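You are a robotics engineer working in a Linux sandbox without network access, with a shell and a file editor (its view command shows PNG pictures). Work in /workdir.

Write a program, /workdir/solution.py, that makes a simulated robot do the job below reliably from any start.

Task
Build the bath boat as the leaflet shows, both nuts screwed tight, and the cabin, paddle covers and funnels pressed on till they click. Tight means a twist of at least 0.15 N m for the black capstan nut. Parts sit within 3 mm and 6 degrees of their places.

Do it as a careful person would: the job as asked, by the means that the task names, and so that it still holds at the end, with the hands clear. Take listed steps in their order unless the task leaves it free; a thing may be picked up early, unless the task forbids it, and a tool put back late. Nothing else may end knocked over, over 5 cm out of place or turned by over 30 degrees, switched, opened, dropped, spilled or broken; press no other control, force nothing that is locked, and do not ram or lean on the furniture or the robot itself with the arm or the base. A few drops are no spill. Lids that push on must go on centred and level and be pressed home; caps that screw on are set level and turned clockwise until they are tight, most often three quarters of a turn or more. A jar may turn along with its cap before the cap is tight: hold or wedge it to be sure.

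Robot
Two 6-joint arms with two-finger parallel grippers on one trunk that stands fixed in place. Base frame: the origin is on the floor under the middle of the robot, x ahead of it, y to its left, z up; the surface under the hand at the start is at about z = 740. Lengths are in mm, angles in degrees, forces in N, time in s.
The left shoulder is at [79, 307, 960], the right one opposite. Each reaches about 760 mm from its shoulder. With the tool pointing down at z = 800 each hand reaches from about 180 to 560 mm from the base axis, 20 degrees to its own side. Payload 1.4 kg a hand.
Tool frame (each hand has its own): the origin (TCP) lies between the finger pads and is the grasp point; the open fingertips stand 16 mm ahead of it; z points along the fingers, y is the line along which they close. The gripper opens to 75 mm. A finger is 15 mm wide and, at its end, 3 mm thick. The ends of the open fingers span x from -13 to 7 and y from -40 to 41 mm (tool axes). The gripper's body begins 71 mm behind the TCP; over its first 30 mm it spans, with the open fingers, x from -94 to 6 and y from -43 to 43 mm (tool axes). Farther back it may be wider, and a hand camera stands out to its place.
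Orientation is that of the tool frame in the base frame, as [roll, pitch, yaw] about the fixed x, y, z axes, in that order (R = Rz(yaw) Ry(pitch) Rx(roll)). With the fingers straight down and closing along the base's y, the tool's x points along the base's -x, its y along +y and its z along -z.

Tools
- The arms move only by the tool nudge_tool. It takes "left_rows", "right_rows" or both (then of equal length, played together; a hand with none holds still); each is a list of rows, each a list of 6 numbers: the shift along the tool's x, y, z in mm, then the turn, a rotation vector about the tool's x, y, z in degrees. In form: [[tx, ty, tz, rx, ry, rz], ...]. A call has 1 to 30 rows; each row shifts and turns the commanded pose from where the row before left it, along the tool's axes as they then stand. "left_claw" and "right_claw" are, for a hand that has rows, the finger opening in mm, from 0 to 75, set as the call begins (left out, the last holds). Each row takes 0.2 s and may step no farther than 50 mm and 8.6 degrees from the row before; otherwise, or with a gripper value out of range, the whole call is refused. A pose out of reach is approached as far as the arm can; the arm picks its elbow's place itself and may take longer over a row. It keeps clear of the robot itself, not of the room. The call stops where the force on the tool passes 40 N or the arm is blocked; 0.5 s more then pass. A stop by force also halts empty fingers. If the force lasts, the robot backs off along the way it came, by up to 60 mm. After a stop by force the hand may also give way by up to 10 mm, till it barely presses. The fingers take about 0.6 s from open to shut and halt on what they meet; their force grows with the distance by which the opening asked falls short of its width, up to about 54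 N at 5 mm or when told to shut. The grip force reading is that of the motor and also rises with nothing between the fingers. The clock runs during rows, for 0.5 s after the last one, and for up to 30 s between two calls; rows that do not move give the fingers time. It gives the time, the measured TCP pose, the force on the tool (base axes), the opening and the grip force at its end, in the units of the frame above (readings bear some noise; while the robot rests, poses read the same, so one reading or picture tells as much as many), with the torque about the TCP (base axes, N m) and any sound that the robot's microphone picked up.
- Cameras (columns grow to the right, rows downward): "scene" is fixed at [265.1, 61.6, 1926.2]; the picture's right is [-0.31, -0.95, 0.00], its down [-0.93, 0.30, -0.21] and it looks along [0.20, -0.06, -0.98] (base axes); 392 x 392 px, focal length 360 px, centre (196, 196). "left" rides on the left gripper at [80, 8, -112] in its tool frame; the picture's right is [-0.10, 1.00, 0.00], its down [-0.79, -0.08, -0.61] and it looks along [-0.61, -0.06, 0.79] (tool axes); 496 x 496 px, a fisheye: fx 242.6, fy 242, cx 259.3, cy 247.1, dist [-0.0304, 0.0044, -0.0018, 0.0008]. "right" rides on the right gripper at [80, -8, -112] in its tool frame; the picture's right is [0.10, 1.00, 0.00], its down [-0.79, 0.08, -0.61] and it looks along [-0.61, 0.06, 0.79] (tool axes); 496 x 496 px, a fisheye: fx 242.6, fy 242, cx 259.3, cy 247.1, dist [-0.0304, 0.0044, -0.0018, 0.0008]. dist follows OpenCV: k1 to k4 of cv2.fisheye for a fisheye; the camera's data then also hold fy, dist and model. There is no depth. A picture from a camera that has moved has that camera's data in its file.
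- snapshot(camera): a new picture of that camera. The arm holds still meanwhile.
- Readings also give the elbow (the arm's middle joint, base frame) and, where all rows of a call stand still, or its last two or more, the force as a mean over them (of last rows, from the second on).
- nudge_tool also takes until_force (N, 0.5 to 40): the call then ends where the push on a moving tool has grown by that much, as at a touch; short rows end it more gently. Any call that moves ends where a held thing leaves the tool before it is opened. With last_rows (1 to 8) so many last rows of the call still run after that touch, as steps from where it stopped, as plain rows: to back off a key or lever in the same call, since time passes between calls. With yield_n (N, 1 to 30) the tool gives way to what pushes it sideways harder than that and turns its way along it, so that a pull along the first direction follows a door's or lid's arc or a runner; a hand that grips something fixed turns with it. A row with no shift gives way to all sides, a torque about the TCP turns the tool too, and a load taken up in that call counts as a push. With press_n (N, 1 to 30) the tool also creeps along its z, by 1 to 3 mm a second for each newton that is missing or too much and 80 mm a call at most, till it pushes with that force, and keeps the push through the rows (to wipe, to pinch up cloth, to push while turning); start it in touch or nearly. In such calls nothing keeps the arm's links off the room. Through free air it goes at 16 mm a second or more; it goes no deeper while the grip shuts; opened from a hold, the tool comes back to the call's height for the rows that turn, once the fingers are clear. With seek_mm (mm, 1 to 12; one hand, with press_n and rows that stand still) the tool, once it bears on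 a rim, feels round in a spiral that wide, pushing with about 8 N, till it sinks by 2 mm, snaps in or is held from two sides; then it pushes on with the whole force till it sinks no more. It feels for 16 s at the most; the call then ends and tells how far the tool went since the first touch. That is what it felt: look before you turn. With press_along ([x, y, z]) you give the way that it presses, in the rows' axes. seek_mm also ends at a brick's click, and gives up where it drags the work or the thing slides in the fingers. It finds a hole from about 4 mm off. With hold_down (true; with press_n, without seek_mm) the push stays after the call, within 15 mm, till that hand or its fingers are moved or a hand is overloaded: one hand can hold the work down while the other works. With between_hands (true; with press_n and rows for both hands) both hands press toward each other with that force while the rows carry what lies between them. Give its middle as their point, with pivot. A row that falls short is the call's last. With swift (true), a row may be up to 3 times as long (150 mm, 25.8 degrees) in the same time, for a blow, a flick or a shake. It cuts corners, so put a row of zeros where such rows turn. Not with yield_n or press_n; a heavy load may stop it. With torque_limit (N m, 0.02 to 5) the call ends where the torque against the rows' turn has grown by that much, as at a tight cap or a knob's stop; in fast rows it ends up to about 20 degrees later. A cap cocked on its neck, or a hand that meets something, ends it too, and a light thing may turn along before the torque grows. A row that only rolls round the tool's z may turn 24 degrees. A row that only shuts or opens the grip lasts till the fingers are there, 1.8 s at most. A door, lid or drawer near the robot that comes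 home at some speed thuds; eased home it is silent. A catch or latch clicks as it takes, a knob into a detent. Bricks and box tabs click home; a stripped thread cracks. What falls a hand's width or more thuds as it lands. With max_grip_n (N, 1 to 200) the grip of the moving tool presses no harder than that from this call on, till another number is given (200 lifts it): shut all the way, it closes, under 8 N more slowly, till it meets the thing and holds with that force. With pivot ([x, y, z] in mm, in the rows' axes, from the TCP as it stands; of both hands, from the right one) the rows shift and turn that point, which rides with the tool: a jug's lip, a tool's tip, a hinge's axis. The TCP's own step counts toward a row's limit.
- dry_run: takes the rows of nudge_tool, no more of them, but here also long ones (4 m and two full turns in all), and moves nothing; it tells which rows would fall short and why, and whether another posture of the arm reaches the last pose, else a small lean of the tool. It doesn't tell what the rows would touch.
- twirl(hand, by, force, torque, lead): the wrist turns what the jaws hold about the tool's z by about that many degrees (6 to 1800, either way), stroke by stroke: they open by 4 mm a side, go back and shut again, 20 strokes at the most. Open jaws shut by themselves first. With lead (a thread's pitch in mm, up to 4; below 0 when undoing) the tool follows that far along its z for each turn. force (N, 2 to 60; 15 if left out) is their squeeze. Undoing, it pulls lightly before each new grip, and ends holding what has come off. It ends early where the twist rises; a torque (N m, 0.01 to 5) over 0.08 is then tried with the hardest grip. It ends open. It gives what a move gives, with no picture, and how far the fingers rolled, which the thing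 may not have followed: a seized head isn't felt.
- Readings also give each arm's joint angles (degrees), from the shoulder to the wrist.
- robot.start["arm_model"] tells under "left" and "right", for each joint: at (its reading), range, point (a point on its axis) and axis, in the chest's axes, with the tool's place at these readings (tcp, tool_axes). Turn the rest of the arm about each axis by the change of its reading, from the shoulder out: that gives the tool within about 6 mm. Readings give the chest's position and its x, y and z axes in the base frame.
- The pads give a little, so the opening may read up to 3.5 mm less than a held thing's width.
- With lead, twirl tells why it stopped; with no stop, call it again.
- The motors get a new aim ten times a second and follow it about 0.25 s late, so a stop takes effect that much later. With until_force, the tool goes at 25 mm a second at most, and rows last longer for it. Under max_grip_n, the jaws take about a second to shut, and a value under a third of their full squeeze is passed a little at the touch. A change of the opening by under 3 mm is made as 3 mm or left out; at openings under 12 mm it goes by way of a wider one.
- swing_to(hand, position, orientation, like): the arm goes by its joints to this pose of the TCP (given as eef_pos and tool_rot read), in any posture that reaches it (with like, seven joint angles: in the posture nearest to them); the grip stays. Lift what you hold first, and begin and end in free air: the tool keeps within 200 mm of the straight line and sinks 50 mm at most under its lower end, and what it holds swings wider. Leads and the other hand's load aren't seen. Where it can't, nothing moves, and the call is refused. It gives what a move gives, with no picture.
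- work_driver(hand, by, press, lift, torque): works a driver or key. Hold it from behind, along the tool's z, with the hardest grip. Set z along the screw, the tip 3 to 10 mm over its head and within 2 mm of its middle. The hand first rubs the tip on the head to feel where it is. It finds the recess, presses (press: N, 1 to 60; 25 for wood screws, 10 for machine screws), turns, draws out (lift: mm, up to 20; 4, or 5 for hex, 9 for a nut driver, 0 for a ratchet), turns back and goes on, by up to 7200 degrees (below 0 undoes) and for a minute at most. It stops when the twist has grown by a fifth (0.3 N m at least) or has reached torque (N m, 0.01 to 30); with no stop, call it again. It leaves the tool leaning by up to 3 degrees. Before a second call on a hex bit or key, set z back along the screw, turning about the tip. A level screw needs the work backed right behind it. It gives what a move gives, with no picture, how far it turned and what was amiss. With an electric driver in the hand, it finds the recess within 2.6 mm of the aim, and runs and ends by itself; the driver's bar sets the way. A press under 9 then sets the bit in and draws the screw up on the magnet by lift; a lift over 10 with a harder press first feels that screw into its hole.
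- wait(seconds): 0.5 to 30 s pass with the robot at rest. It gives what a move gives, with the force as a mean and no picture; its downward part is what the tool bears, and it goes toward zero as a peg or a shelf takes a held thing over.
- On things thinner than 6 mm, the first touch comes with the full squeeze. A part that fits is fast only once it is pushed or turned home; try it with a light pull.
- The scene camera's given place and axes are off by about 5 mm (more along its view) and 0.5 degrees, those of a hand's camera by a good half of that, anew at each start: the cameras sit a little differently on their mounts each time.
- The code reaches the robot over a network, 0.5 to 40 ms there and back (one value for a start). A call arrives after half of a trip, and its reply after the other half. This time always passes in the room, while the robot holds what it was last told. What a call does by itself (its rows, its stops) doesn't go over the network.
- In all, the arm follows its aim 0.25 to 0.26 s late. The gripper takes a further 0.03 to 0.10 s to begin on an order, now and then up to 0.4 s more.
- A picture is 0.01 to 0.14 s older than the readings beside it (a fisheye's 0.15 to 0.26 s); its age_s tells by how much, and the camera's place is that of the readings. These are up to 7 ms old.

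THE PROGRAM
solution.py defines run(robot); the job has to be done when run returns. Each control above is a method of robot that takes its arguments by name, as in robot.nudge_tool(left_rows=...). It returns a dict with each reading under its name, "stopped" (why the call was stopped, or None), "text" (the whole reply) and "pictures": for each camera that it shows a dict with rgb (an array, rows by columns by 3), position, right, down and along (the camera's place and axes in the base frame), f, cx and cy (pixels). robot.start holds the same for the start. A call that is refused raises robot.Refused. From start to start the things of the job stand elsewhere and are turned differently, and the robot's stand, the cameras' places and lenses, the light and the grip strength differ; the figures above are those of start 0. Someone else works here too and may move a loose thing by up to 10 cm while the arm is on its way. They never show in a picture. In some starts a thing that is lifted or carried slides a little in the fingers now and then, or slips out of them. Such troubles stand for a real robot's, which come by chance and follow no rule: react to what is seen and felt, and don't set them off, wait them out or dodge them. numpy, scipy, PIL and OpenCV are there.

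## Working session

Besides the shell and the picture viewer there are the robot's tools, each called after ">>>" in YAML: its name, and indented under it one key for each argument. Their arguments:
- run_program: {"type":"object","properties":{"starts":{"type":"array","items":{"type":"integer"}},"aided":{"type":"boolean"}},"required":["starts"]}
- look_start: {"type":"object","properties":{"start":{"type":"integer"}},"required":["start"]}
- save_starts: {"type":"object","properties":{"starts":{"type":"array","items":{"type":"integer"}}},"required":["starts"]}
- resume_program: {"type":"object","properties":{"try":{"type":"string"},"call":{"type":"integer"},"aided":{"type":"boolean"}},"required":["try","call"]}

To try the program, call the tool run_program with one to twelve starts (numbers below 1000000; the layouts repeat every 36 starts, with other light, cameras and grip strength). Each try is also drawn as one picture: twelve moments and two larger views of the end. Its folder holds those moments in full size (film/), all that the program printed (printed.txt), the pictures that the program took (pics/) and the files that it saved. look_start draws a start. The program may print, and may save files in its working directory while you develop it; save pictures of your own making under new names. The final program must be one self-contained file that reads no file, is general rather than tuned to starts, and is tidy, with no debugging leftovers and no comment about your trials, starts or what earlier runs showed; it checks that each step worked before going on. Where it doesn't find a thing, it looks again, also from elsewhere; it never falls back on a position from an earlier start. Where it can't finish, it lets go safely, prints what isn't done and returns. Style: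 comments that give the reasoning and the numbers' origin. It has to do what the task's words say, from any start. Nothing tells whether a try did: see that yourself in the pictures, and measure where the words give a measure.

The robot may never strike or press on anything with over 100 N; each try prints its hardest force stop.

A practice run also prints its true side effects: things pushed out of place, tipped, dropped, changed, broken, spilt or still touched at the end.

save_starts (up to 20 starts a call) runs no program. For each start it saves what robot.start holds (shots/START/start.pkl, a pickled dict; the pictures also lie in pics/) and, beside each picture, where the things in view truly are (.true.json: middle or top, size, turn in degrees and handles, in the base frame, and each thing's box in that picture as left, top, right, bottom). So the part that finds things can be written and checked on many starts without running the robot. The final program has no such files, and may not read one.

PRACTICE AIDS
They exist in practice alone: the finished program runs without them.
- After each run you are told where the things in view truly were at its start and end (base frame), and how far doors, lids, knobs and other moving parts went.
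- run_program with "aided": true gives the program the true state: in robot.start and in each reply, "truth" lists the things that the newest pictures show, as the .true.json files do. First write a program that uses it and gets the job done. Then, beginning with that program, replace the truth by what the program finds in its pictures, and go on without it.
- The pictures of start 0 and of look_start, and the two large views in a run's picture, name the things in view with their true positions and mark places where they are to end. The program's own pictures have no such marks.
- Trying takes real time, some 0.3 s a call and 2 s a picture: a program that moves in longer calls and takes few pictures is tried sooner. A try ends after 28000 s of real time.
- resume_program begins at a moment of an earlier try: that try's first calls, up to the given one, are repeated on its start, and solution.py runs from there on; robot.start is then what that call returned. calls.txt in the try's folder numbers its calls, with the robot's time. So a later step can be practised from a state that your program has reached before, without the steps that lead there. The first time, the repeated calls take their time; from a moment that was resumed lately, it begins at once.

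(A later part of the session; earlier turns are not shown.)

```bash
cd /workdir; cat src/j_job.py src/d_arm.py
```

```text
from i_hands import *

# ----------------------------------------------------------------------- job

# Survey poses of the left hand (the right one's are mirrored): x, y, z, the way it faces, its tilt forward.
LOOKOUTS = ((400, 170, 970, -20, 18), (330, 130, 950, -15, 0), (340, 340, 950, 5, 0), (420, 390, 940, 40, 22),
            (520, 350, 920, 5, 30), (500, 140, 920, -10, 30))
LEDGES = {'deck': RIM + DECK, 'cabin': RIM + DECK + CABIN + 2}   # heights on the boat where a dropped part may lie


class Job:
    def __init__(self, robot):
        self.robot, self.things = robot, kit()
        self.world = World(robot, self.things)
        self.part = {thing.name: thing for thing in self.things}
        self.boat = [self.part['hull']]   # the parts that move as one
        self.pictures, self.grips, self.misses, self.table, self.hands = [], {}, [], None, None

    def lookout(self, arm, k):
        x, y, z, facing, tilt = LOOKOUTS[k]
        return arm.joints_for(shift(x, arm.sign * y, z) @ turn(z=arm.sign * facing) @ turn(y=180 - tilt))

    def glance(self, arm, q):
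        """Go to q, take a picture and calibrate on the fingers and the hull."""
        world, hull = self.world, self.part['hull']
        with suppress(Setback):   # a picture from nearby will do
            arm.follow(q)
        picture = world.look(arm)
        self.pictures.append(picture)
        world.observe(picture)
        if hull.T is None:
            for score, T in sightings(world, [picture], hull)[:1]:
                if score > 0.45:
                    world.place(hull, shift(T[0, 3], T[1, 3], TABLE_Z) @ turn(z=heading(T[:, 0])), [25, 25, 0.1, 0.05, 0.05, 6])
        if hull.T is not None:
            world.observe(picture, hull)

    def calibrate(self, arm):
        visited, home = [arm.q], self.lookout(arm, 0)
        for k in range(8):
            target = apply(self.part['hull'].T, [60 * (k % 3 - 1), 0, 20])
            T = viewpoints(arm, target, (330, 260)[k % 2])
            x, y, z = np.concatenate([apply(T, BODY_POINTS), fingers_at(T, 75)], axis=1).T
            # The room isn't known yet, but this box over the middle of the table is free.
            options = arm.joints_for(T[((x > SHELF) & (x < 620) & (np.abs(y) < 480) & (z > TABLE_Z + 110)).all(0)])
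            if len(options):
                apart = np.linalg.norm((options[:, None] - visited) * [1, 1, 1, 1, 1, 0.4], axis=2).min(1)
                visited.append(options[np.argmax(apart)])
                self.glance(arm, [home, visited[-1]])
        with suppress(Setback):
            arm.follow([home, arm.parked])

    def survey(self):
        for arm in self.world.arms:
            arm.swing(arm.parked)
        doubt = self.world.P.copy()
        for arm in self.world.arms:
            for k in range(len(LOOKOUTS)):
                self.glance(arm, [self.lookout(arm, k)])
            arm.swing(arm.parked)
        hull = self.part['hull']
        if hull.T is None:
            raise Setback('the hull is nowhere to be seen')
        for arm in self.world.arms:
            self.calibrate(arm)
        # The first pictures were fitted from a poor guess, so start the filter anew from where it has got to.
        for _ in range(2):
            self.world.P = doubt.copy()
            self.world.loosen(hull, [25, 25, 0.1, 0.05, 0.05, 6])
            self.world.review(self.pictures[::-1], [None, hull])

    def take_stock(self):
        """Find all parts in the survey's pictures. The small pale ones come last: they resemble patches of the cabin."""
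        world, part = self.world, self.part
        pale = [part['ballast bar'], part['wheelhouse']]
        assign(world, self.pictures, [thing for thing in self.things if thing.T is None and thing.colours and thing not in pale], self.things)
        assign(world, self.pictures, pale, self.things)
        if part['wheels'].T is not None and part['mast'].T is not None:
            wheels, mast = part['wheels'].middle(), part['mast'].middle()
            world.place(part['holder'], shift(*wheels[:2], TABLE_Z) @ turn(z=heading(mast - wheels) - heading(SOCKET)), LYING)
            for thing in self.things:
                if thing.T is not None and thing.pinches and not thing.perches:
                    allow_leaning(world, thing, [part['holder']])
        world.review(self.pictures, [thing for thing in self.things if thing.T is not None and thing.colours])
        for thing in self.things:
            thing.lost = thing.T is None and bool(thing.colours)
        self.table = Table(world, self.pictures)
        self.pictures = []
        self.hands = Hands(world, self.table, self.boat)

    def views_of(self, place, distance):
        """Three views of a place for a free hand: the steepest, and two from other sides."""
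        relief, views = self.table.relief(), []
        for arm in sorted(self.world.arms, key=lambda arm: np.linalg.norm(place - arm.shoulder) + 300 * bool(arm.held)):
            T = viewpoints(arm, place, distance)
            T = T[relief.admits(arm, T) & (relief.over(fingers_at(T, 75), 14) > (90 if arm.held else 25))]
            sights = unit((T @ arm.mount)[:, :3, 3] - place)
            merit = sights[:, 2].copy()
            while len(T) and len(views) < 3:
                k = np.argmax(merit)
                views.append((arm, T[k]))
                merit -= np.maximum(0.5 - np.linalg.norm(sights - sights[k], axis=1), 0)
        return views

    def spot(self, thing, pictures, level, enough):
        """Search pictures for a thing that stands so high over the table. Places where it was missed twice don't count."""
        world, relief = self.world, self.table.relief()
        others = [other for other in self.things if other.T is not None and not other.holder]
        misses = np.reshape([place for other, place in self.misses if other is thing], (-1, 3))

        def allowed(place):
            borne = thing in self.boat or relief.grown[14][cells(place)] > TABLE_Z + level - 5
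            return borne and relief.room[cells(place)] and (np.linalg.norm(misses - place, axis=1) < 20).sum() < 2
        thing.stands = [raised(rest, level) for rest in thing.perches + thing.rests]
        small = [other for other in others if other.shape.radius < 80 and -4 < other.middle()[2] - TABLE_Z - level - 4 < 45]
        assign(world, pictures, [thing], small, enough, allowed)
        if thing.T is not None and thing not in self.boat:
            allow_leaning(world, thing, others)

    def find(self, thing):
        """Look for a thing that isn't where it was: first around there, then all over the table, and on the boat too."""
        world, pictures = self.world, []
        was = {other: other.T for other in (self.boat if thing in self.boat else [thing])}
        levels = [thing.T[2, 3] - TABLE_Z] if thing in self.boat else [0] + [
            level for name, level in LEDGES.items() if self.part[name] in self.boat]
        views = [(arm, arm.pose_at(self.lookout(arm, k))) for arm in world.arms for k in range(len(LOOKOUTS))]
        if thing.T is not None:
            self.misses.append((thing, thing.middle()))
            views = self.views_of(np.r_[thing.middle()[:2], TABLE_Z], 290) + views[::1 if thing.middle()[1] > 0 else -1]
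        for arm, T in views:
            self.hands.use(arm)
            travel(arm, self.table.relief(), T, None if arm.held else 75)
            pictures.append(world.look(arm))
            for level in levels if len(pictures) > 1 else ():
                for other in was:
                    other.T = None
                self.spot(thing, pictures, level, np.interp(len(pictures), [2, len(views)], [0.55, 0.25]))
                thing.lost = thing.T is None
                for other, T in was.items():
                    if thing.lost:
                        other.T = T
                    elif other is not thing:
                        world.tie(other, thing, thing.T @ inv(was[thing]) @ T, [0.3] * 6)
                if not thing.lost:
                    return
        self.misses = []
        raise Setback(f'the {thing.name} is nowhere to be seen')

    def fetch(self, thing, goal):
        """Get the thing into a hand that can bring it to its goal. Returns the symmetry it will get there with."""
        if thing.shape not in self.grips:
            self.grips[thing.shape] = Grips(thing)
        for _ in range(6):
            if thing.lost:
                self.find(thing)
            route = Route(self.table, thing, self.grips[thing.shape], goal)
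            if not thing.holder:
                hold = route.first_hold()
                if np.isinf(hold.cost):
                    self.hands.tow(thing)
                    continue
                self.hands.pick(thing, hold)
            stop = route.best_stop()
            if np.isinf(stop.cost):
                raise Setback(f'no way to put down the {thing.name}')
            if stop.symmetry is not None:
                return stop.symmetry
            self.hands.put_down(thing, stop.pose)
            if goal is None:
                return None
        raise Setback(f'the {thing.name} gets no nearer to its place')

    def moor(self):
        """Set the hull where both hands can work on it."""
        hull = self.part['hull']
        if not hull.holder:
            self.berth, blocking = self.table.berth(hull, [self.part['holder'], self.part['deck']])
            for thing in [arm.held for arm in self.world.arms if arm.held] + blocking:
                self.fetch(thing, None)
        if self.berth is not None:
            self.fetch(hull, self.berth)
            self.hands.put_down(hull, self.berth)

    def sits(self, slot, arm=None, wanted=2):
        """Whether a part is on its place, but for the last of the way. One view can't tell high from near, so it takes two."""
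        world, hands, thing, base = self.world, self.hands, self.part[slot.part], self.part[slot.base]
        seats = slot.T @ thing.symmetries
        seat = seats[np.argmax(((base.T @ seats)[:, :3, :3] * thing.T[:3, :3]).sum((1, 2)))]
        height = np.clip((thing.T - base.T @ seat)[2, 3], 0, slot.rest)
        world.tie(thing, base, raised(base.T @ seat, height), [1.2, 1.2, 2.5, 2.5, 2.5, 1.5])
        world.jostle(self.boat, 1, 0.4)
        marks = [other for other in hands.landmarks(base) if other is not thing]
        count = sum(thing in hands.see(eye, *marks, thing, unsettled=thing) for eye in (hands.watcher, arm) if eye)
        for eye, T in self.views_of(thing.middle(), 200) if count < wanted else ():
            if count < wanted:
                hands.use(eye)
                travel(eye, self.table.relief(), T, 75)
                count += thing in hands.see(eye, *marks, thing, unsettled=thing)
        thing.lost = count == 0
        off = twist_to(base.T @ seat, thing.T)
        print('   misfit', count, off)   # dbg
        off[2] -= np.clip(off[2], 0, 1.5 * slot.rest)
        return count > 0 and np.linalg.norm(off[:3]) < 2.7 and np.linalg.norm(off[3:]) < 5   # the task allows 3 mm and 6 degrees

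    def mount(self, slot):
        thing, base, hands, arm = self.part[slot.part], self.part[slot.base], self.hands, None
        if thing not in self.boat:
            symmetry = self.fetch(thing, base.T @ slot.T)
            arm, clicks = thing.holder, thing.holder.clicks
            hands.insert(thing, slot, base, symmetry)
            self.boat.append(thing)
            thing.clicked = arm.clicks > clicks
            hands.release(arm)
        if not (slot.spot and thing.clicked) and not self.sits(slot, arm):
            self.boat.remove(thing)
            raise Setback(f'the {thing.name} does not sit right')
        if slot.screws:
            arm = hands.screw(thing, slot, base)
            if not self.sits(slot, arm, 1) or (thing.T - base.T @ slot.T)[2, 3] > 3:
                thing.lost = False
                raise Setback(f'the {thing.name} is not down on the deck')
        if slot.spot:
            if not thing.clicked and not hands.press(thing, slot.spot):
                raise Setback(f'the {thing.name} does not click')
            self.world.tie(thing, base, frame(thing.T, (base.T @ slot.T)[:3, 3]), [0.3] * 6)

    def persist(self, step, *arguments):
        """Carry out a step; after a setback, see how things stand and go on from there."""
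        for attempt in range(7):
            try:
                if attempt:
                    self.hands.regroup()
                for thing in self.boat:
                    if thing.lost:
                        self.find(thing)
                return step(*arguments)
            except Setback as setback:
                reason = setback
                print('  SETBACK', reason)   # dbg
        raise reason

    def withdraw(self):
        """Lay down whatever is still held, and get both hands clear."""
        for arm in self.world.arms:
            if arm.held:
                self.fetch(arm.held, None)
        self.hands.use(None)


def run(robot):
    job, left = Job(robot), list(SLOTS)
    try:
        job.survey()
        job.take_stock()
        with suppress(Setback):   # the boat may still be built where it lies
            job.persist(job.moor)
        job.persist(job.withdraw)
        while left:
            job.persist(job.mount, left[0])
            del left[0]
        print('The boat is built.')
    except Setback as setback:
        print(f'Stopped: {setback}. Not done: {", ".join(slot.part for slot in left)}.')
    if job.hands:
        try:
            job.persist(job.withdraw)
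        except Setback as setback:
            print(f'The hands are not clear: {setback}.')
from a_geometry import *

# ----------------------------------------------------------------------- arm
# Link lengths and joint ranges are those of robot.start["arm_model"]. The joints are yaw, shoulder,
# elbow, wrist pitch, wrist yaw and roll, with the right arm's signs for both arms.

UPPER_ARM, FOREARM, CRANK, WRIST = 264.0, 252.2, 13.76, 74.0
WRIST_TO_TCP = np.array([44.0, 0.0, 166.0])
DOWN = np.diag([-1.0, 1.0, -1.0])
# Inside the ranges by some degrees; the elbow also keeps off straight, and off folding the hand onto the arm.
LOWEST, HIGHEST = np.array([-100, -40, 30, -85, 8, -115]), np.array([100, 112, 148, 85, 172, 115])
STIFFNESS = np.array([1.4, 1.4, 1.4, 0.175, 0.175, 0.175])   # N m per degree: the readings while pressing
DEAD_BAND = np.array([0.17, 0.75, 0.6, 0.65, 0.55, 0.35])   # degrees by which friction holds each joint back
YAW_PLAY = 0.17   # degrees by which the arm trails its yaw motor, as the hand's camera shows


class Setback(Exception):
    """A step didn't come out as planned; the caller looks again and starts it anew."""


class Arm:
    """One arm. Joint readings are called q; pose() and the moves use true poses, by way of the calibration."""

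    def __init__(self, robot, side):
        self.robot, self.side, self.sign = robot, side, 1 if side == 'left' else -1
        model, chest = robot.start['arm_model'][side], np.array(robot.start['chest position'])
        self.shoulder = chest + [model['point'][0][0], model['point'][0][1], model['point'][1][2]]
        # Six joint offsets, then the sag of the links in degrees per 100 mm of lever; the World refines them.
        self.calibration = np.array([0, 0, 0, 0, 0, 0, 0.1, 0.3, 0.4, 0.8, 1.2])
        self.base = np.array([0, 0, 0, 0, -0.9, 0.0])   # the twist by which the whole arm stands off, at the shoulder
        self.parked = np.array([12.0 * self.sign, -8, 95, 80, 90, 0])
        self.wobble = np.zeros(6)   # what the calibration leaves unexplained at the present pose
        self.lag = np.array([[0.3, 0.7, 0.5, 0.55, 0.45, 0.3]] * 2)   # friction's dead band, backward and forward
        self.play, self.travelled, self.clicks = 0.0, 0.0, 0
        self.held, self.pinch, self.span, self.planned = None, None, None, None
        self.aimed, self.failed = None, []   # the pose at which it works now, and those at which that went wrong
        self.q = self.inverse(self.read_pose(robot.start))
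        self.read(robot.start)
        self.command = self.q
        picture = robot.start['pictures'][side]
        axes = Rotation.from_matrix(np.c_[picture['right'], picture['down'], picture['along']]).as_matrix()
        self.mount = inv(self.read_pose(robot.start)) @ frame(axes, picture['position'])

    # ---- kinematics

    def chain(self, q):
        """The tool's pose, and a point on and the direction of each joint's axis."""
        Z, pitch = about(2, q[..., 0]), q[..., 1] + q[..., 2] + q[..., 3]
        points = [self.shoulder + 0 * Z[..., 0], self.shoulder + 20 * Z[..., 0]]
        for length, angle in ((UPPER_ARM, q[..., 1]), (FOREARM, q[..., 1] + q[..., 2] - CRANK), (WRIST, pitch)):
            points.append(points[-1] + length * (Z @ about(1, angle))[..., 2])
        wrist = Z @ about(1, pitch)
        R = wrist @ about(0, q[..., 4] - 90) @ about(2, q[..., 5])
        axes = [Z[..., 2], Z[..., 1], Z[..., 1], Z[..., 1], wrist[..., 0], R[..., 2]]
        return frame(R, points[-1] + R @ WRIST_TO_TCP), np.stack(points + points[-1:], -2), np.stack(axes, -2)

    def forward(self, q):
        return self.chain(q)[0]

    def inverse(self, T):
        """Joints for a pose or a stack of poses. Out of reach, the elbow comes out straight."""
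        R = T[..., :3, :3]
        W = T[..., :3, 3] - R @ WRIST_TO_TCP - self.shoulder
        yaw = np.arctan2(W[..., 1], W[..., 0]) / RAD
        R = about(2, -yaw) @ R
        pitch = np.arctan2(R[..., 0, 2], R[..., 2, 2]) % (2 * np.pi)
        out, up = np.hypot(W[..., 0], W[..., 1]) - 20 - WRIST * np.sin(pitch), W[..., 2] - WRIST * np.cos(pitch)
        bend = np.arccos(np.clip((out ** 2 + up ** 2 - UPPER_ARM ** 2 - FOREARM ** 2) / (2 * UPPER_ARM * FOREARM), -1, 1))
        shoulder = (np.arctan2(out, up) - np.arctan2(FOREARM * np.sin(bend), UPPER_ARM + FOREARM * np.cos(bend))) / RAD
        elbow = bend / RAD + CRANK
        return np.stack([yaw, shoulder, elbow, pitch / RAD - shoulder - elbow, 90 - np.arcsin(R[..., 1, 2].clip(-1, 1)) / RAD,
                         np.arctan2(R[..., 1, 0], R[..., 1, 1]) / RAD], -1)

    def jacobian(self, q, point=None):
        """The twist of the TCP (or of a point that rides with the tool) per degree of each joint."""
        T, points, axes = self.chain(q)
        return np.vstack([cross(axes, (T[:3, 3] if point is None else point) - points).T * RAD, axes.T])

    def error_terms(self, q):
        """The matrix that turns the calibration into true minus read joint angles."""
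        T, points, axes = self.chain(q)
        hand = T[..., :3, 3] - T[..., :3, :3] @ [44.0, 0, 120]
        moments = -cross(axes, hand[..., None, :] - points)[..., 2] / 100
        terms = np.zeros(q.shape + (11,))
        terms[..., :6] = np.eye(6)
        terms[..., 1, 7] = UPPER_ARM * np.sin(q[..., 1] * RAD) / 100
        for joint, column in ((1, 6), (2, 8), (3, 9), (4, 10)):
            terms[..., joint, column] = moments[..., joint]
        return terms

    def true_joints(self, q):
        return q + self.error_terms(q) @ self.calibration

    def footing(self):
        return twisted(shift(*self.shoulder), self.base) @ shift(*-self.shoulder)

    def pose_at(self, q):
        return self.footing() @ self.forward(self.true_joints(q))

    def joints_for(self, T):
        """The readings at which the tool truly is at T."""
        true = self.inverse(inv(self.footing()) @ T)
        q = true - self.error_terms(true) @ self.calibration
        return true - self.error_terms(q) @ self.calibration

    @staticmethod
    def margin(q):
        return np.minimum(q - LOWEST, HIGHEST - q).min(-1)

    def pose(self):
        return twisted(self.pose_at(self.q + self.play * np.eye(6)[0]), self.wobble)

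    # ---- calls

    def read_pose(self, reply):
        return frame(Rotation.from_euler('xyz', reply[self.side + '_tool_rot'], degrees=True).as_matrix(),
                     reply[self.side + '_eef_pos'])

    def read(self, reply):
        q = self.inverse(self.read_pose(reply))
        self.play = np.clip(self.play - (q - self.q)[0], -YAW_PLAY, YAW_PLAY)
        self.travelled += np.abs(q - self.q).max()
        self.q, self.opening, self.reply = q, reply[self.side + '_grip_width'], reply
        self.clicks += any(word in str(reply.get('heard')) for word in ('snap', 'click'))
        self.force = np.array(reply.get(self.side + '_mean force', reply[self.side + '_force']))
        self.torque = reply[self.side + '_torque']

    def swing(self, q):
        """Go by the joints. This sets the commanded pose outright, so it also brings my copy of it in step."""
        T = self.forward(q)
        try:
            self.read(self.robot.swing_to(hand=self.side, position=T[:3, 3].tolist(),
                                          orientation=Rotation.from_matrix(T[:3, :3]).as_euler('xyz', degrees=True).tolist()))
        except self.robot.Refused:
            return
        self.command = self.q if self.reply['stopped'] else q

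    def follow(self, path, claw=None, speed=1.0, rest=2, **options):
        """Lead the command through a list of joint angles. Raises Setback if the robot cuts the call short.

        The arm trails by 0.25 s and a picture is as old again, so the last rows stand still.
        """
        steps = [self.command]
        for q in list(path) + list(path[-1:]) * rest:
            a, n = steps[-1], 1
            while True:
                part = a + (q - a) * np.linspace(0, 1, n + 1)[:, None]
                T = self.forward(part)
                far = np.linalg.norm(np.diff(T[:, :3, 3], axis=0), axis=1).max() / 48
                turned = np.arccos(np.clip(((T[1:, :3, :3] * T[:-1, :3, :3]).sum((1, 2)).min() - 1) / 2, -1, 1)) / RAD / 8.3
                if max(far, turned) <= speed:
                    break
                n = max(n + 1, int(n * max(far, turned) / speed))
            steps += list(part[1:])
        T = self.forward(np.array(steps))
        rows = [np.r_[D[:3, 3], rotvec(D)].tolist() for D in (inv(a) @ b for a, b in zip(T, T[1:]))]
        if claw is not None:
            options[self.side + '_claw'] = float(np.clip(claw, 0, 75))
        for i in range(0, len(rows), 30):
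            try:
                self.read(self.robot.nudge_tool(**{self.side + '_rows': rows[i:i + 30]}, **options))
            except self.robot.Refused as refusal:
                raise Setback(f'a move was refused ({refusal})')
            self.command = steps[min(i + 30, len(rows))]
            if self.reply['stopped']:
                self.command = self.q
                raise Setback(self.reply['stopped'])
            if 'as far as the arm can' in self.reply['text']:
                self.command = self.q
                self.swing(self.q)
                raise Setback('the arm fell short')
            if self.held and self.opening < 1.5:
                raise Setback(f'the {self.held.name} slipped out of the fingers')
        lead = self.command - self.q
        if np.abs(np.array(steps)[:, 0] - self.q[0]).max() > 2:   # after a long way the last direction decides
            self.play = -YAW_PLAY * np.clip(lead[0] / 0.15, -1, 1)

    def spring(self, q, force):
        """By how much the command must lead the joints for the fingertips to press straight down.

        A command that merely went deeper would push sideways as well, since the wrist is the softest.
        """
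        return self.jacobian(q, apply(self.forward(q), (0, 0, 16)))[2] / RAD * -force / 1000 / STIFFNESS

    def push(self, start, force):
        """Wind up to a force, from the command at which the tool touched."""
        self.follow(list(np.linspace(self.command, start + self.spring(self.q, force), 5)[1:]))

    def grip(self, opening, **options):
        self.follow([self.command], claw=opening, rest=1, **options)

    # ---- moves

    def aim(self, T):
        """Like joints_for, but allowing for the wobble and the yaw's play: for goals close by."""
        q = self.joints_for(twisted(T, -self.wobble))
        way = q[0] - self.q[0] - self.play
        q[0] -= self.play if abs(way) < 0.04 else -YAW_PLAY * np.sign(way)
        return q

    def step_to(self, T, point=None, slack=0.15, learn=True, **options):
        """One straight move. Each joint that has to move is led by its dead band; the others are left alone."""
        here = self.pose()
        twist = twist_to(here, T)
        n = int(max(np.linalg.norm(twist[:3]) / 12, np.linalg.norm(twist[3:]) / 4)) + 1
        path = [self.aim(twisted(here, twist * (i + 1) / n)) for i in range(n)]
        if learn and self.margin(np.array(path)).min() < -3:
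            raise Setback('out of reach')
        worth = np.maximum(np.linalg.norm(self.jacobian(self.q, point)[:3], axis=0), 1.5)   # mm per degree
        start, before, lead, commands = self.q, self.q, self.command - self.q, []
        for q in np.clip(path, LOWEST - 3, HIGHEST + 3):
            moves = np.abs(q - before) * worth > slack
            lead = np.where(moves, np.where(q > before, self.lag[1], -self.lag[0]), lead)
            before = np.where(moves, q, before)
            commands.append(before + lead)
        self.follow(commands, **options)
        if learn:   # a joint that was told to move ends at the edge of its dead band
            for j in np.flatnonzero(before != start):
                way = int(lead[j] > 0)
                seen = (self.command - self.q)[j] * np.sign(lead[j])
                self.lag[way, j] = np.clip(0.25 * self.lag[way, j] + 0.75 * seen, 0.1, 1.5)

    def come_down(self, T, lead=None):
        """Rise, and come down onto T with every joint dragged along at the edge of its dead band.

        lead is by how much the command was ahead of the joints after the last such stroke. Returns the new lead,
        and the way that each joint went.
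        """
        q, above = (self.joints_for(twisted(raised(T, height), -self.wobble)) for height in (0, 6))
        way = np.where(np.abs(q - above) > 0.1, np.sign(q - above), [1, 1, 1, -1, -1, 1])
        q[0], above[0] = q[0] + YAW_PLAY * way[0], above[0] + YAW_PLAY * way[0]
        lead = way * DEAD_BAND if lead is None else lead
        top = above + lead - way * (2 * DEAD_BAND + 0.7)
        self.follow([top] * 2 + list(np.linspace(top, above + lead, 4)[1:]) + list(np.linspace(above, q, 4)[1:] + lead))
        self.play = -YAW_PLAY * way[0]
        return self.command - self.q, way

    def go_on(self, drop, way):
        """Carry a stroke on downward. Joints that have no part in that get slack, so that they stay."""
        change = self.inverse(raised(self.forward(self.true_joints(self.q)), -drop)) - self.true_joints(self.q)
        slack = np.where(np.abs(change) < 0.1, -way * DEAD_BAND, 0)
        self.follow(list(self.command + slack + np.outer([1 / 3, 2 / 3, 1], change)))

    def sweep(self, T, angle=0.0, force=0.0, **options):
        """Go straight to T, turning by an angle about the vertical on the way, and pressing down till the end."""
        start = self.pose()
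        twist = twist_to(start, frame(rot(-angle * UP) @ T[:3, :3], T[:3, 3]))
        path = self.joints_for(np.array([
            twisted(twisted(start, k * twist - self.wobble), np.r_[0, 0, 0, k * angle * UP])
            for k in np.linspace(0, 1, int(max(abs(angle) / 7.5, np.linalg.norm(twist[:3]) / 6)) + 2)]))
        lead, commands = 0.0, [self.command] * (2 if 'claw' in options else 0)
        for before, q in zip(path, path[1:]):
            lead = np.where(np.abs(q - before) > 0.05, np.sign(q - before) * DEAD_BAND, lead)
            commands.append(q + lead + self.spring(q, force))
        self.follow(commands + [path[-1] + lead], rest=1, **options)

    def settle(self, T, tolerance=1.0, point=(0, 0, 10), turn_tolerance=1.0, tries=5):
        """Bring the tool to T, judged at a point given in the tool's frame."""
        goal = apply(T, point)
        for _ in range(tries):
            here = self.pose()
            miss = apply(here, point) - goal
            if (np.linalg.norm(miss * [1, 1, 0.6]) < tolerance
                    and np.linalg.norm(twist_to(here, T)[3:]) < turn_tolerance):
                return
            self.step_to(T, goal, slack=0.4 * tolerance)
```

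```bash
cd /workdir; cat src/g_motion.py src/h_plan.py
```

```text
from f_search import *

# -------------------------------------------------------------------- motion

SHELF = 145     # the hand keeps this far ahead, off the shelf under the robot's chest
CELL, CORNER, GRID = 2.0, np.array([100.0, -760.0]), (400, 760)   # the map of the table


def finger_points():
    """Points all over the shut fingers, closest together near their tips."""
    z = np.array([16, 13, 10, 6, 2, -3, -8, -14, -20, -27, -34, -41, -49, -57, -68.0])
    sections = np.array(FINGER)[::-1]
    back, front, thick = (np.interp(z, sections[:, 0], sections[:, k]) for k in (1, 2, 3))
    return np.vstack([np.c_[back + a * (front - back), side * (0.01 + b * thick), z]
                      for side in (1, -1) for a in (0, 0.33, 0.67, 1) for b in (0, 1)])


def body_points():
    """Points on the gripper's body and on its camera, which stands out by 15 mm beyond its lens."""
    def skin(low, high, step):
        grid = np.stack(np.meshgrid(*[np.linspace(a, b, int((b - a) / step) + 2) for a, b in zip(low, high)]), -1).reshape(-1, 3)
        return grid[((grid == low) | (grid == high)).any(1)]
    camera = apply(shift(80, 0, -112) @ turn(y=-37.7), skin((-17, -28, -25), (17, 28, 5), 20))
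    return np.vstack([skin((-94, -46, -205), (8, 46, -71), 30), camera])


FINGER_POINTS, BODY_POINTS = finger_points(), body_points()


def fingers_at(T, opening):
    """The fingers' points for a stack of poses, with one opening or one for each."""
    spread = np.sign(FINGER_POINTS[:, 1:2]) * np.reshape(opening, (-1, 1, 1)) / 2
    return apply(T, FINGER_POINTS) + spread * T[:, None, :3, 1]


def cells(points):
    index = np.rint((points[..., :2] - CORNER) / CELL).astype(int)
    return np.clip(index[..., 0], 0, GRID[0] - 1), np.clip(index[..., 1], 0, GRID[1] - 1)


def grown(image, mm):
    size = 2 * int(mm / CELL) + 1
    return cv2.dilate(image, cv2.getStructuringElement(cv2.MORPH_ELLIPSE, (size, size)))


def convex_region(points):
    mask = np.zeros(GRID, np.uint8)
    return cv2.fillConvexPoly(mask, cv2.convexHull(np.stack(cells(points)[::-1], -1).astype(np.int32)), 1)


def depth_in(mask):
    """How far each cell lies inside a region, in mm."""
    return CELL * cv2.distanceTransform(mask.astype(np.uint8), cv2.DIST_L2, 5)


class Relief:
    """The heights of these things over the table's map; endless outside the room."""

    def __init__(self, things, room):
        self.height = np.full(GRID, TABLE_Z, np.float32)
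        for thing in things:
            i, j = cells(apply(thing.T, thing.shape.corners))
            i, j = np.mgrid[i.min():i.max() + 1, j.min():j.max() + 1].reshape(2, -1)
            eye, R = thing.middle() + 1e5 * UP, thing.T[:3, :3]
            rays = unit(np.c_[CORNER + CELL * np.c_[i, j], 0 * i + TABLE_Z] - eye)
            top = eye[2] + rays[:, 2] * thing.shape.cast(apply(inv(thing.T), eye), rays @ R, UP @ R)[0]
            self.height[i, j] = np.maximum(self.height[i, j], top)
        self.room, self.grown = room, {mm: grown(self.height, mm) for mm in (2, 6, 14)}

    def over(self, points, margin):
        """The least height of each set of points over whatever lies within the margin beside them."""
        return (points[..., 2] - self.grown[margin][cells(points)]).min(-1)

    def admits(self, arm, T):
        """For a stack of poses: whether the gripper's body is clear of things, walls and the other hand."""
        points = apply(T, BODY_POINTS)
        inside = self.room[cells(points)] & (points[..., 0] > SHELF) & (arm.sign * points[..., 1] > -260)
        return inside.all(-1) & (self.over(points, 14) > 5)


def load_points(arm, T):
    """Points on the hand and on what it holds, for a stack of poses."""
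    points = [apply(T, BODY_POINTS), fingers_at(T, arm.opening)]
    if arm.held:
        points.append(apply(T @ arm.held.T, np.vstack([arm.held.shape.skeleton, arm.held.shape.corners])))
    return np.concatenate(points, axis=1)


def arm_points(arm, T):
    """Fewer of those points, and some round the links from the elbow on, which are about 60 mm thick."""
    joints = arm.chain(arm.joints_for(T))[1]
    axis = np.concatenate([np.linspace(joints[:, 2], joints[:, 3], 7, axis=1), joints[:, 3:5].mean(1, keepdims=True)], axis=1)
    return np.concatenate([load_points(arm, T)[:, ::2]] + [axis + 30 * way for way in np.r_[np.eye(3), -np.eye(3)]], axis=1)


def way_to(arm, relief, goal):
    """The joints' path to a pose: up as far as the things along the way call for, across by the joints, and down."""
    start, end = arm.q, arm.joints_for(goal)
    count = int(np.abs((end - start) * [1, 1, 1, 1, 1, 0.6]).max() / 3.5) + 2
    T = arm.pose_at(np.linspace(start, end, count))
    points = load_points(arm, T)
    lowest, lack = points[..., 2].min(1), 20 - relief.over(points, 14)
    lift = np.maximum((lowest + lack).max() - lowest, 0) * (lack.max() > 0)
    T[1:-1, 0, 3] += np.maximum(SHELF + 60 - points[1:-1, :, 0].min(1), 0)

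    def upright(pose, height):
        return [raised(pose, h) for h in np.linspace(0, height, int(height / 20) + 2)]
    poses = np.array(upright(T[0], lift[0])[1:] + [raised(*pair) for pair in zip(T[1:-1], lift[1:-1])]
                     + upright(T[-1], lift[-1])[::-1])
    path, wanted = np.clip(arm.joints_for(poses), LOWEST, HIGHEST), load_points(arm, poses)[..., 2].min(1)
    for _ in range(12):   # where the joints don't get as high with that posture of the hand, the shoulder makes up for it
        path[:, 1] -= np.maximum(wanted - load_points(arm, arm.pose_at(path))[..., 2].min(1), 0) / 12
    return path


def travel(arm, relief, goal, claw=None):
    arm.follow(way_to(arm, relief, goal), claw, speed=0.7 if arm.held else 1.0)


def viewpoints(arm, target, distance, count=800):
    """Tool poses from which the camera sees the target from that distance, just beyond the fingertips."""
    pitch, side, roll = np.random.default_rng(0).uniform((130, -30, -100), (200, 30, 100), (count, 3)).T
    R = about(2, heading(target - arm.shoulder) + 0 * roll) @ about(1, pitch) @ about(0, side) @ about(2, roll)
    T = frame(R, target - R @ apply(arm.mount, distance * unit([0, -0.4, 1])))
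    return T[arm.margin(arm.joints_for(T)) > 4]


def vantage(world, relief, arm, base, poses):
    """A path for the idle arm to where its camera sees the part in this arm's hand go onto its base, or None.

    One camera can't tell depth to a millimetre, so the two lines of sight should cross at right angles.
    The idle arm keeps 50 mm from this one in all of its poses, of which the first is the one to be seen.
    """
    watcher, thing = world.other(arm), arm.held
    target = apply(poses[0] @ thing.T, thing.shape.middle)
    busy = cKDTree(arm_points(arm, np.array(poses)).reshape(-1, 3))

    def clear(T):
        return np.isinf(busy.query(arm_points(watcher, T), distance_upper_bound=50)[0]).all(1)
    q = np.random.default_rng(0).uniform(LOWEST + 3, HIGHEST - 3, (60000, 6))
    q[:, 0] = heading(target - watcher.shoulder) + 20 * watcher.sign + 0.4 * q[:, 0]
    T = watcher.pose_at(q[np.abs(q[:, 1:4].sum(1) - 150) < 55])
    camera = T @ watcher.mount
    sight = target - camera[:, :3, 3]
    crossing = np.linalg.norm(np.cross(unit(sight), unit(target - (poses[0] @ arm.mount)[:3, 3])), axis=1)
    merit = crossing * np.minimum(-unit(sight)[:, 2], 0.5) / np.maximum(np.linalg.norm(sight, axis=1), 170)
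    merit *= ((unit(sight) * camera[:, :3, 2]).sum(1) > 0.78) & (T[:, 2, 3] > TABLE_Z + 40)
    k = np.argsort(-merit)[:min(1200, (merit > 0).sum())]
    k = k[relief.admits(watcher, T[k]) & (relief.over(fingers_at(T[k], 75), 14) > 25) & clear(T[k])
          & (apply(T[k], BODY_POINTS)[..., 0].min(1) > 190)]
    k = k[::1 + len(k) // 160][:80]
    scene = [(thing.shape, poses[0] @ thing.T), (base.shape, base.T)]
    scene += [(shape, poses[0]) for shape in (world.fingers_of(arm), HAND_BODY, HAND_CAMERA)]
    scene += [(other.shape, other.T) for other in world.things if other.T is not None and other not in (thing, base)
              and np.linalg.norm(other.middle() - target) < other.shape.radius + 100]
    own = [(shape, inv(watcher.mount)) for shape in (world.fingers_of(watcher), HAND_BODY)]
    lens = world.lenses[watcher.side]
    notes = {}   # dbg
    for i in k:   # the length of outline that would show, of the part and of its base
        lens.T = camera[i]
        seen = [(shape, inv(lens.T) @ pose) for shape, pose in scene]
        lengths = [Edges(lens, *seen[n], own + seen[:n] + seen[n + 1:], 4).weight.sum() + 1 for n in (0, 1)]
        merit[i] *= min(lengths) / (min(lengths) + 100)
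        notes[i] = np.round(lengths)   # dbg
    for i in k[np.argsort(-merit[k])][:30]:
        path = way_to(watcher, relief, T[i])
        if clear(watcher.pose_at(path)).all():
            print('   vantage', len(k), notes[i], crossing[i].round(2), int(np.linalg.norm(sight[i])), int(-sight[i, 2]))   # dbg
            return path
    print('   no vantage', len(k))   # dbg
    return None
from g_motion import *

# ------------------------------------------------------------------ planning

BACK_OFF = 50.0    # the hand comes and goes along its fingers over this length
REGRASP = 3.0      # the cost of taking a part once more; a lean of 45 degrees costs 1


class Grips:
    """All the ways to hold a thing: the tool's poses in the thing's frame, the pinches, and what each costs."""

    def __init__(self, thing):
        rows, shape = [], thing.shape
        # Where the pinch lies on the pads: how far behind their tips, how far aside, and the cost of that.
        seats = [(8, 0, 0), (5, 0, 0.3), (2.5, 0, 0.8)]
        if (shape.high - shape.low).min() < 12:   # on a flat thing, leaning fingers only get a corner down to it
            seats += [(2.5, 3.5, 1.2), (2.5, -3.5, 1.2)]
        approach = frame(None, np.outer(np.arange(-1, 30, 2.5), -UP))

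        def fits(T, opening):
            return (shape.material(fingers_at(T @ approach, opening).reshape(-1, 3)) == UNKNOWN).all()
        for middle, axis, width, cost in thing.pinches:
            closing, first = np.eye(3)[axis], -np.eye(3)[0 if axis == 2 else 2]
            signs = (1, -1) if thing.folds == 1 or axis == 2 or any(middle[:2]) else (1,)   # symmetry gives the rest
            angles = (0,) if axis == 2 and not thing.folds else range(0, 360, 5 if thing.name == 'rudder' else 10)
            for sign, angle, (depth, aside, extra) in product(signs, angles, seats):
                along = rot(angle * closing) @ first
                T = frame(np.c_[np.cross(sign * closing, along), sign * closing, along], middle) @ shift(aside, 0, depth - 16)
                body = np.abs(apply(T, BODY_POINTS) - shape.middle) - (shape.high - shape.low) / 2
                if body.max(1).min() > 10 and fits(T, width + 2):
                    rows.append((T, middle, width, width + (16 if fits(T, width + 20) else 10), cost + extra))
        self.poses, self.middles, self.widths, self.openings, self.costs = (np.array(column) for column in zip(*rows))


def hold_costs(arm, relief, T, opening):
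    """What it costs to work at each of a stack of tool poses: infinite where it can't be done."""
    cost, opening = np.full(len(T), np.inf), np.minimum(opening + np.zeros(len(T)), 75)
    lean = np.arccos(np.clip(-T[:, 2, 2], -1, 1)) / RAD
    tips = T[:, 2, 3] + 16 * T[:, 2, 2] - 6 * np.abs(T[:, 2, 0]) - (opening / 2 + 3) * np.abs(T[:, 2, 1])
    k = np.flatnonzero((lean < np.where(opening > 0, 55, 63)) & (tips > TABLE_Z + 0.8))
    back = T[k] @ shift(z=-BACK_OFF)
    joints = arm.joints_for(np.stack([T[k], back, raised(T[k], 45)]))
    margin = arm.margin(joints).min(0)
    k, back, margin = k[margin > 3], back[margin > 3], margin[margin > 3]
    free = relief.admits(arm, T[k]) & relief.admits(arm, back)
    k, back, margin = k[free], back[free], margin[free]
    points = np.concatenate([fingers_at(pose, opening[k]) for pose in (T[k], (T[k] + back) / 2, back)], axis=1)
    sight = unit(T[k, :3, :3] @ (arm.mount[:3, 3] - [0, 0, 16]))[:, 2]   # the steeper the view, the better it aims
    cost[k] = ((lean[k] / 45) ** 2 + 2 * np.maximum(1 - margin / 20, 0) ** 2 + 2 * (1 - sight) ** 2
               + 0.6 * (relief.over(points, 6) < 0.8) + np.where(relief.over(points, 2) < 0.8, np.inf, 0))
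    cost[k] += 0.7 * (relief.over(apply(T[k], np.linspace((18, 0, 0), arm.mount[:3, 3], 20)), 6) < 0)   # the view is blocked
    # Within 200 mm of the trunk the robot often refuses a pose.
    cost[k] += (np.maximum(210 - np.minimum(apply(back, BODY_POINTS)[..., 0].min(1), T[k, 0, 3] - 20), 0) / 30) ** 2
    for F in arm.failed:   # within 40 mm and 25 degrees
        cost += 2 * ((np.linalg.norm(T[:, :3, 3] - F[:3, 3], axis=1) < 40) & ((T[:, :3, :3] * F[:3, :3]).sum((1, 2)) > 2.81))
    return cost


def stop_costs(arm, relief, thing, grips, poses, play=14):
    """For each pose of a thing and each grip: the cost at the best of the poses that look the same, and which that is."""
    T = (poses[:, None] @ thing.symmetries)[:, :, None] @ grips.poses
    opening = np.broadcast_to(grips.widths + play, T.shape[:3]).ravel()
    cost = hold_costs(arm, relief, T.reshape(-1, 4, 4), opening).reshape(T.shape[:3])
    return cost.min(1), cost.argmin(1)


class Table:
    """What is known of the table: the room that the hands may use, and the ground that parts may be laid on."""

    def __init__(self, world, pictures):
        self.world = world
        things = [thing for thing in world.things if thing.T is not None]
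        corners = np.vstack([apply(thing.T, thing.shape.corners) for thing in things])
        # The walls look like the table, so they aren't seen. No part lies nearer to one than 95 mm.
        self.room = grown(convex_region(np.vstack([corners] + [arm.shoulder for arm in world.arms])), 80) > 0
        i, j = np.mgrid[2:GRID[0]:4, 2:GRID[1]:4]
        points = np.stack([CORNER[0] + CELL * i, CORNER[1] + CELL * j, 0 * i + TABLE_Z], -1).reshape(-1, 3)
        votes, count = np.zeros((2, len(points)))
        for picture in pictures:
            P = apply(inv(picture.T), points)
            pixels, distance = picture.project(P), np.linalg.norm(P, axis=1)
            k = np.flatnonzero(picture.shows(pixels) & (distance < 600))
            k = k[~np.isfinite(cast_scene(world.bodies(picture), unit(P[k]))[0])]
            lit = picture.sample(pixels[k], picture.raw).mean(-1) > 0.72 * picture.table.mean()   # the floor is darker
            votes[k] += lit * picture.sample(pixels[k], picture.likeness(TABLE)) / distance[k] ** 2
            count[k] += 1 / distance[k] ** 2
        bare, other = (np.kron(x.reshape(i.shape), np.ones((4, 4))) > 0 for x in (votes > 0.5 * count, votes < 0.5 * count))
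        covered = grown((Relief(things, self.room).height > TABLE_Z).astype(np.uint8), 24) > 0
        ground = bare | (convex_region(corners) > 0) & (covered | ~other)
        ground = cv2.morphologyEx(ground.astype(np.uint8), cv2.MORPH_CLOSE, np.ones((13, 13)))
        self.ground = (ground > 0) & (depth_in(self.room) > 40)
        self.reserved = np.zeros(GRID, bool)   # where the boat is to be built

    def relief(self, without=None):
        return Relief([thing for thing in self.world.things
                       if thing.T is not None and not thing.holder and thing is not without], self.room)

    def stages(self, thing, relief, fineness):
        """Poses in which a thing can be laid down, at roomy places within easy reach."""
        space = depth_in(self.ground & ~self.reserved & (relief.height <= TABLE_Z))
        turned = np.array([turn(z=yaw) @ rest for rest in thing.rests for yaw in
                           np.arange(0, 360 if thing.folds or rest[2, 2] < 0.99 else 1, 15 if thing.shape.radius > 100 else 30 / fineness)])
        outlines = apply(turned, thing.shape.skeleton)[..., :2]
        i, j = np.nonzero(space[::6, ::6] > 20)
        places = CORNER + 6 * CELL * np.c_[i, j]
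        gaps = np.array([space[cells(place + outlines)].min(1) for place in places]).reshape(len(places), len(turned))
        far = np.array([np.linalg.norm(places - arm.shoulder[:2], axis=1) for arm in self.world.arms])
        cost = (np.abs(far.min(0) - 370) + 0.3 * far.max(0)) / 100 - np.minimum(gaps, 45).mean(1) / 15
        chosen, poses = [], []
        for k in np.argsort(cost):
            apart = (np.linalg.norm(places[chosen] - places[k], axis=1) > 55 / fineness).all()
            if apart and gaps[k].max() > 12 and len(chosen) < 22 * fineness ** 2.5:
                chosen.append(k)
                poses += list(shift(*places[k], TABLE_Z) @ turned[gaps[k] > 12])
        return np.array(poses).reshape(-1, 4, 4)

    def touches(self, arm, spot, most_lean):
        """Poses in which the lowest corner of the shut fingertips touches a spot."""
        lean, side, roll = np.mgrid[-15:most_lean + 1:5, -15:16:5, -105:106:15].reshape(3, -1)
        R = about(2, heading(spot - arm.shoulder)) @ about(1, 180 - lean) @ about(0, side) @ about(2, roll)
        corner = np.clip(-8 * R[:, 2], -1, 1) * [6, 2.7, 16]
        return frame(R, spot - (R * corner[:, None]).sum(-1))

    def tow(self, thing):
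        """For a thing that no hand can take: an arm, its touch on the thing's top, and the way to slide it to a better place."""
        relief, outline = self.relief(without=thing), apply(thing.T, thing.shape.skeleton)
        spot = apply(thing.T, thing.pinches[0][0])
        spot[2] = Relief([thing], self.room).grown[2][cells(spot)]
        space, ground, best = depth_in(relief.height <= TABLE_Z), depth_in(self.ground), (np.inf,)
        for arm in self.world.arms:
            T = self.touches(arm, spot, 60)
            first = hold_costs(arm, self.relief(), raised(T, 6), 0)
            T, first = T[np.argsort(first)[:60]], np.sort(first)[:60]
            for angle, length in product(range(0, 360, 15), (50, 80, 110, 140)):
                way = length * about(2, angle)[:, 0]
                gaps = [space[cells(outline + k * way)].min() for k in np.linspace(0.2, 1, 12)]
                cost = (first + hold_costs(arm, relief, shift(*way) @ raised(T, 6), 0) + 8 * np.mean(np.less(gaps, 5))
                        + abs(np.linalg.norm((spot + way - arm.shoulder)[:2]) - 400) / 25 - min(gaps[-1], 40) / 20
                        + max(20 - ground[cells(spot + way)], 0))
                if cost.min() < best[0]:
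                    best = cost.min(), arm, inv(thing.T) @ T[np.argmin(cost)], way
        if np.isinf(best[0]):
            raise Setback(f'no hand gets at the {thing.name}')
        return best[1:]

    def berth(self, hull, fixed):
        """Where to build the boat, and what lies in the way there.

        The nuts need an upright hand, which reaches about 460 mm from its shoulder; leaning, it reaches 600 with ease.
        """
        others = [thing for thing in self.world.things if thing is not hull and thing.T is not None]
        distances = [depth_in(Relief([thing], self.room).height <= TABLE_Z) for thing in others]
        support = depth_in(self.ground)
        x, y = np.mgrid[-184:151:8, -32:33:8].reshape(2, -1)
        body = np.c_[x, y, 0 * x][(np.abs(y) < np.interp(x, [-151, -150, 85, 150], [9, 37, 37, 2]))]
        envelope = np.vstack([body] + [(x, y, 0) for x in (-40, -25, -10, 5, 20) for y in (-56, -44, 44, 56)])
        x, y, yaw = np.mgrid[370:501:8, -108:109:12, -30:31:6].reshape(3, -1)
        T = frame(about(2, yaw + 90 * np.sign(hull.T[1, 0])), np.c_[x, y, 0 * x + TABLE_Z])
        T = np.concatenate([hull.T[None], T])
        moved = np.arange(len(T)) > 0
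        points = apply(T, [(x, 0, 0) for x in (*POSTS, -10, -166, 112)])[..., :2]
        left, right = (np.linalg.norm(points - arm.shoulder[:2], axis=2) for arm in self.world.arms)

        def excess(value, limit, scale):
            return (np.maximum(value - limit, 0) / scale) ** 2
        cost = (excess(np.minimum(left, right)[:, :2], 405, 22).sum(1) + excess(np.maximum(left, right)[:, 2], 440, 70)
                + excess(right[:, 3:], 560, 50).sum(1) + excess(-points[..., 0].min(1), -330, 25) + 2.0 * moved
                + excess(-points[:, 2, 0], -392, 10) + excess(-points[:, 3, 0], -375, 12)
                + excess(-support[cells(apply(T, body))].min(1), -22, 6) * moved)
        gaps = np.array([distance[cells(apply(T, envelope))].min(1) for distance in distances])
        blocking = gaps < np.where(moved, 20, 10)
        cost += np.array([50 if thing in fixed else 1.5 for thing in others]) @ blocking
        best = np.argmin(cost)
        self.reserved = grown(convex_region(apply(T[best], envelope)), 24) > 0
        return T[best] if best else None, [thing for thing, blocks in zip(others, blocking[:, best]) if blocks and thing not in fixed]


class Route:
    """The cheapest way for a thing to its goal, with either arm, laying it down and taking it anew where that pays.

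    Without a goal, any free place on the table will do.
    """

    def __init__(self, table, thing, grips, goal=None):
        self.thing, self.grips, self.goal = thing, grips, goal
        self.arms, self.relief = table.world.arms, table.relief(without=thing)
        self.stages, self.onward = np.zeros((0, 4, 4)), np.zeros(0)
        # The cost that remains once an arm holds the thing by a grip
        self.remaining = np.array([self.goal_costs(arm, grips)[0] for arm in self.arms])
        for fineness, enough in ((1, -1 if thing.holder else REGRASP + 1.5), (2, 30)):
            if (self.best_stop() if thing.holder else self.first_hold()).cost < enough:
                break
            self.stages = table.stages(thing, self.relief, fineness)
            cost = np.array([self.stage_costs(arm, grips)[0] for arm in self.arms])   # by arm, stage and grip
            for _ in range(3):
                self.onward = (cost + (grips.costs + self.remaining)[:, None]).min((0, 2)) + REGRASP
                self.onward = self.onward if goal is not None else np.zeros(len(self.stages))
                self.remaining = np.minimum(self.remaining, (cost + self.onward[:, None]).min(1, initial=np.inf))

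    def goal_costs(self, arm, grips):
        if self.goal is None:
            return np.full((2, len(grips.poses)), np.inf)
        cost, symmetry = stop_costs(arm, self.relief, self.thing, grips, self.goal[None], 8)
        return 1.5 * cost[0] + grips.costs, symmetry[0]

    def stage_costs(self, arm, grips):
        parts = [stop_costs(arm, self.relief, self.thing, grips, poses) for poses in
                 np.array_split(self.stages, 1 + len(self.stages) * len(self.thing.symmetries) * len(grips.poses) // 4000)]
        return [np.concatenate(column) for column in zip(*parts)]

    def first_hold(self):
        """The cheapest way to take the thing where it lies.

        At the edge of the reach the hand can't choose its heading, so a small thing may be taken askew.
        """
        thing, best = self.thing, SimpleNamespace(cost=np.inf)
        for skew in (0, 12, -12, 24, -24, 36, -36) if thing.shape.radius < 60 else (0,):
            T = shift(*thing.middle()) @ turn(z=skew) @ shift(*-thing.middle()) @ thing.T
            for arm, remaining in zip(self.arms, self.remaining):
                cost, symmetry = stop_costs(arm, self.relief, thing, self.grips, T[None], 14 + abs(skew) / 3)
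                total = cost[0] + self.grips.costs + remaining + (3 + abs(skew) / 8 if skew else 0)
                k = np.argmin(total)
                if total[k] < best.cost:
                    S = thing.symmetries[symmetry[0, k]]
                    best = SimpleNamespace(cost=total[k], arm=arm, pose=S @ self.grips.poses[k], skew=skew,
                                           middle=apply(S, self.grips.middles[k]), width=self.grips.widths[k],
                                           opening=self.grips.openings[k] + abs(skew) / 3)
        return best

    def best_stop(self):
        """For the thing as it is held now: the pose to bring it to, and the symmetry if that is its goal."""
        thing, arm, best = self.thing, self.thing.holder, SimpleNamespace(cost=np.inf)
        slip = twist_to(arm.planned.pose, inv(thing.T))
        slip *= (np.abs(slip) > [3, 3, 3, 6, 6, 6]).any()   # the plan's margins allow for less

        def held(share):
            return SimpleNamespace(poses=twisted(arm.planned.pose, share * slip)[None], widths=np.array([arm.planned.width]), costs=0)
        (cost,), (k,) = self.goal_costs(arm, held(1))
        if cost < best.cost:
            best = SimpleNamespace(cost=cost, pose=self.goal @ thing.symmetries[k], symmetry=thing.symmetries[k])
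        for share in (1, 0.7, 0.4, 0):   # what has turned too far in the fingers to be laid flat is let down on a corner
            if len(self.stages) and (share == 1 or np.isinf(best.cost)):
                costs, symmetries = (column[:, 0] for column in self.stage_costs(arm, held(share)))
                costs += np.minimum(self.onward, 40)
                k = np.argmin(costs)
                if costs[k] < best.cost:
                    T = self.stages[k] @ thing.symmetries[symmetries[k]]
                    T = T if share == 1 else T @ held(share).poses[0] @ thing.T
                    best = SimpleNamespace(cost=costs[k], pose=raised(T, TABLE_Z - apply(T, thing.shape.corners)[:, 2].min()), symmetry=None)
        return best
```

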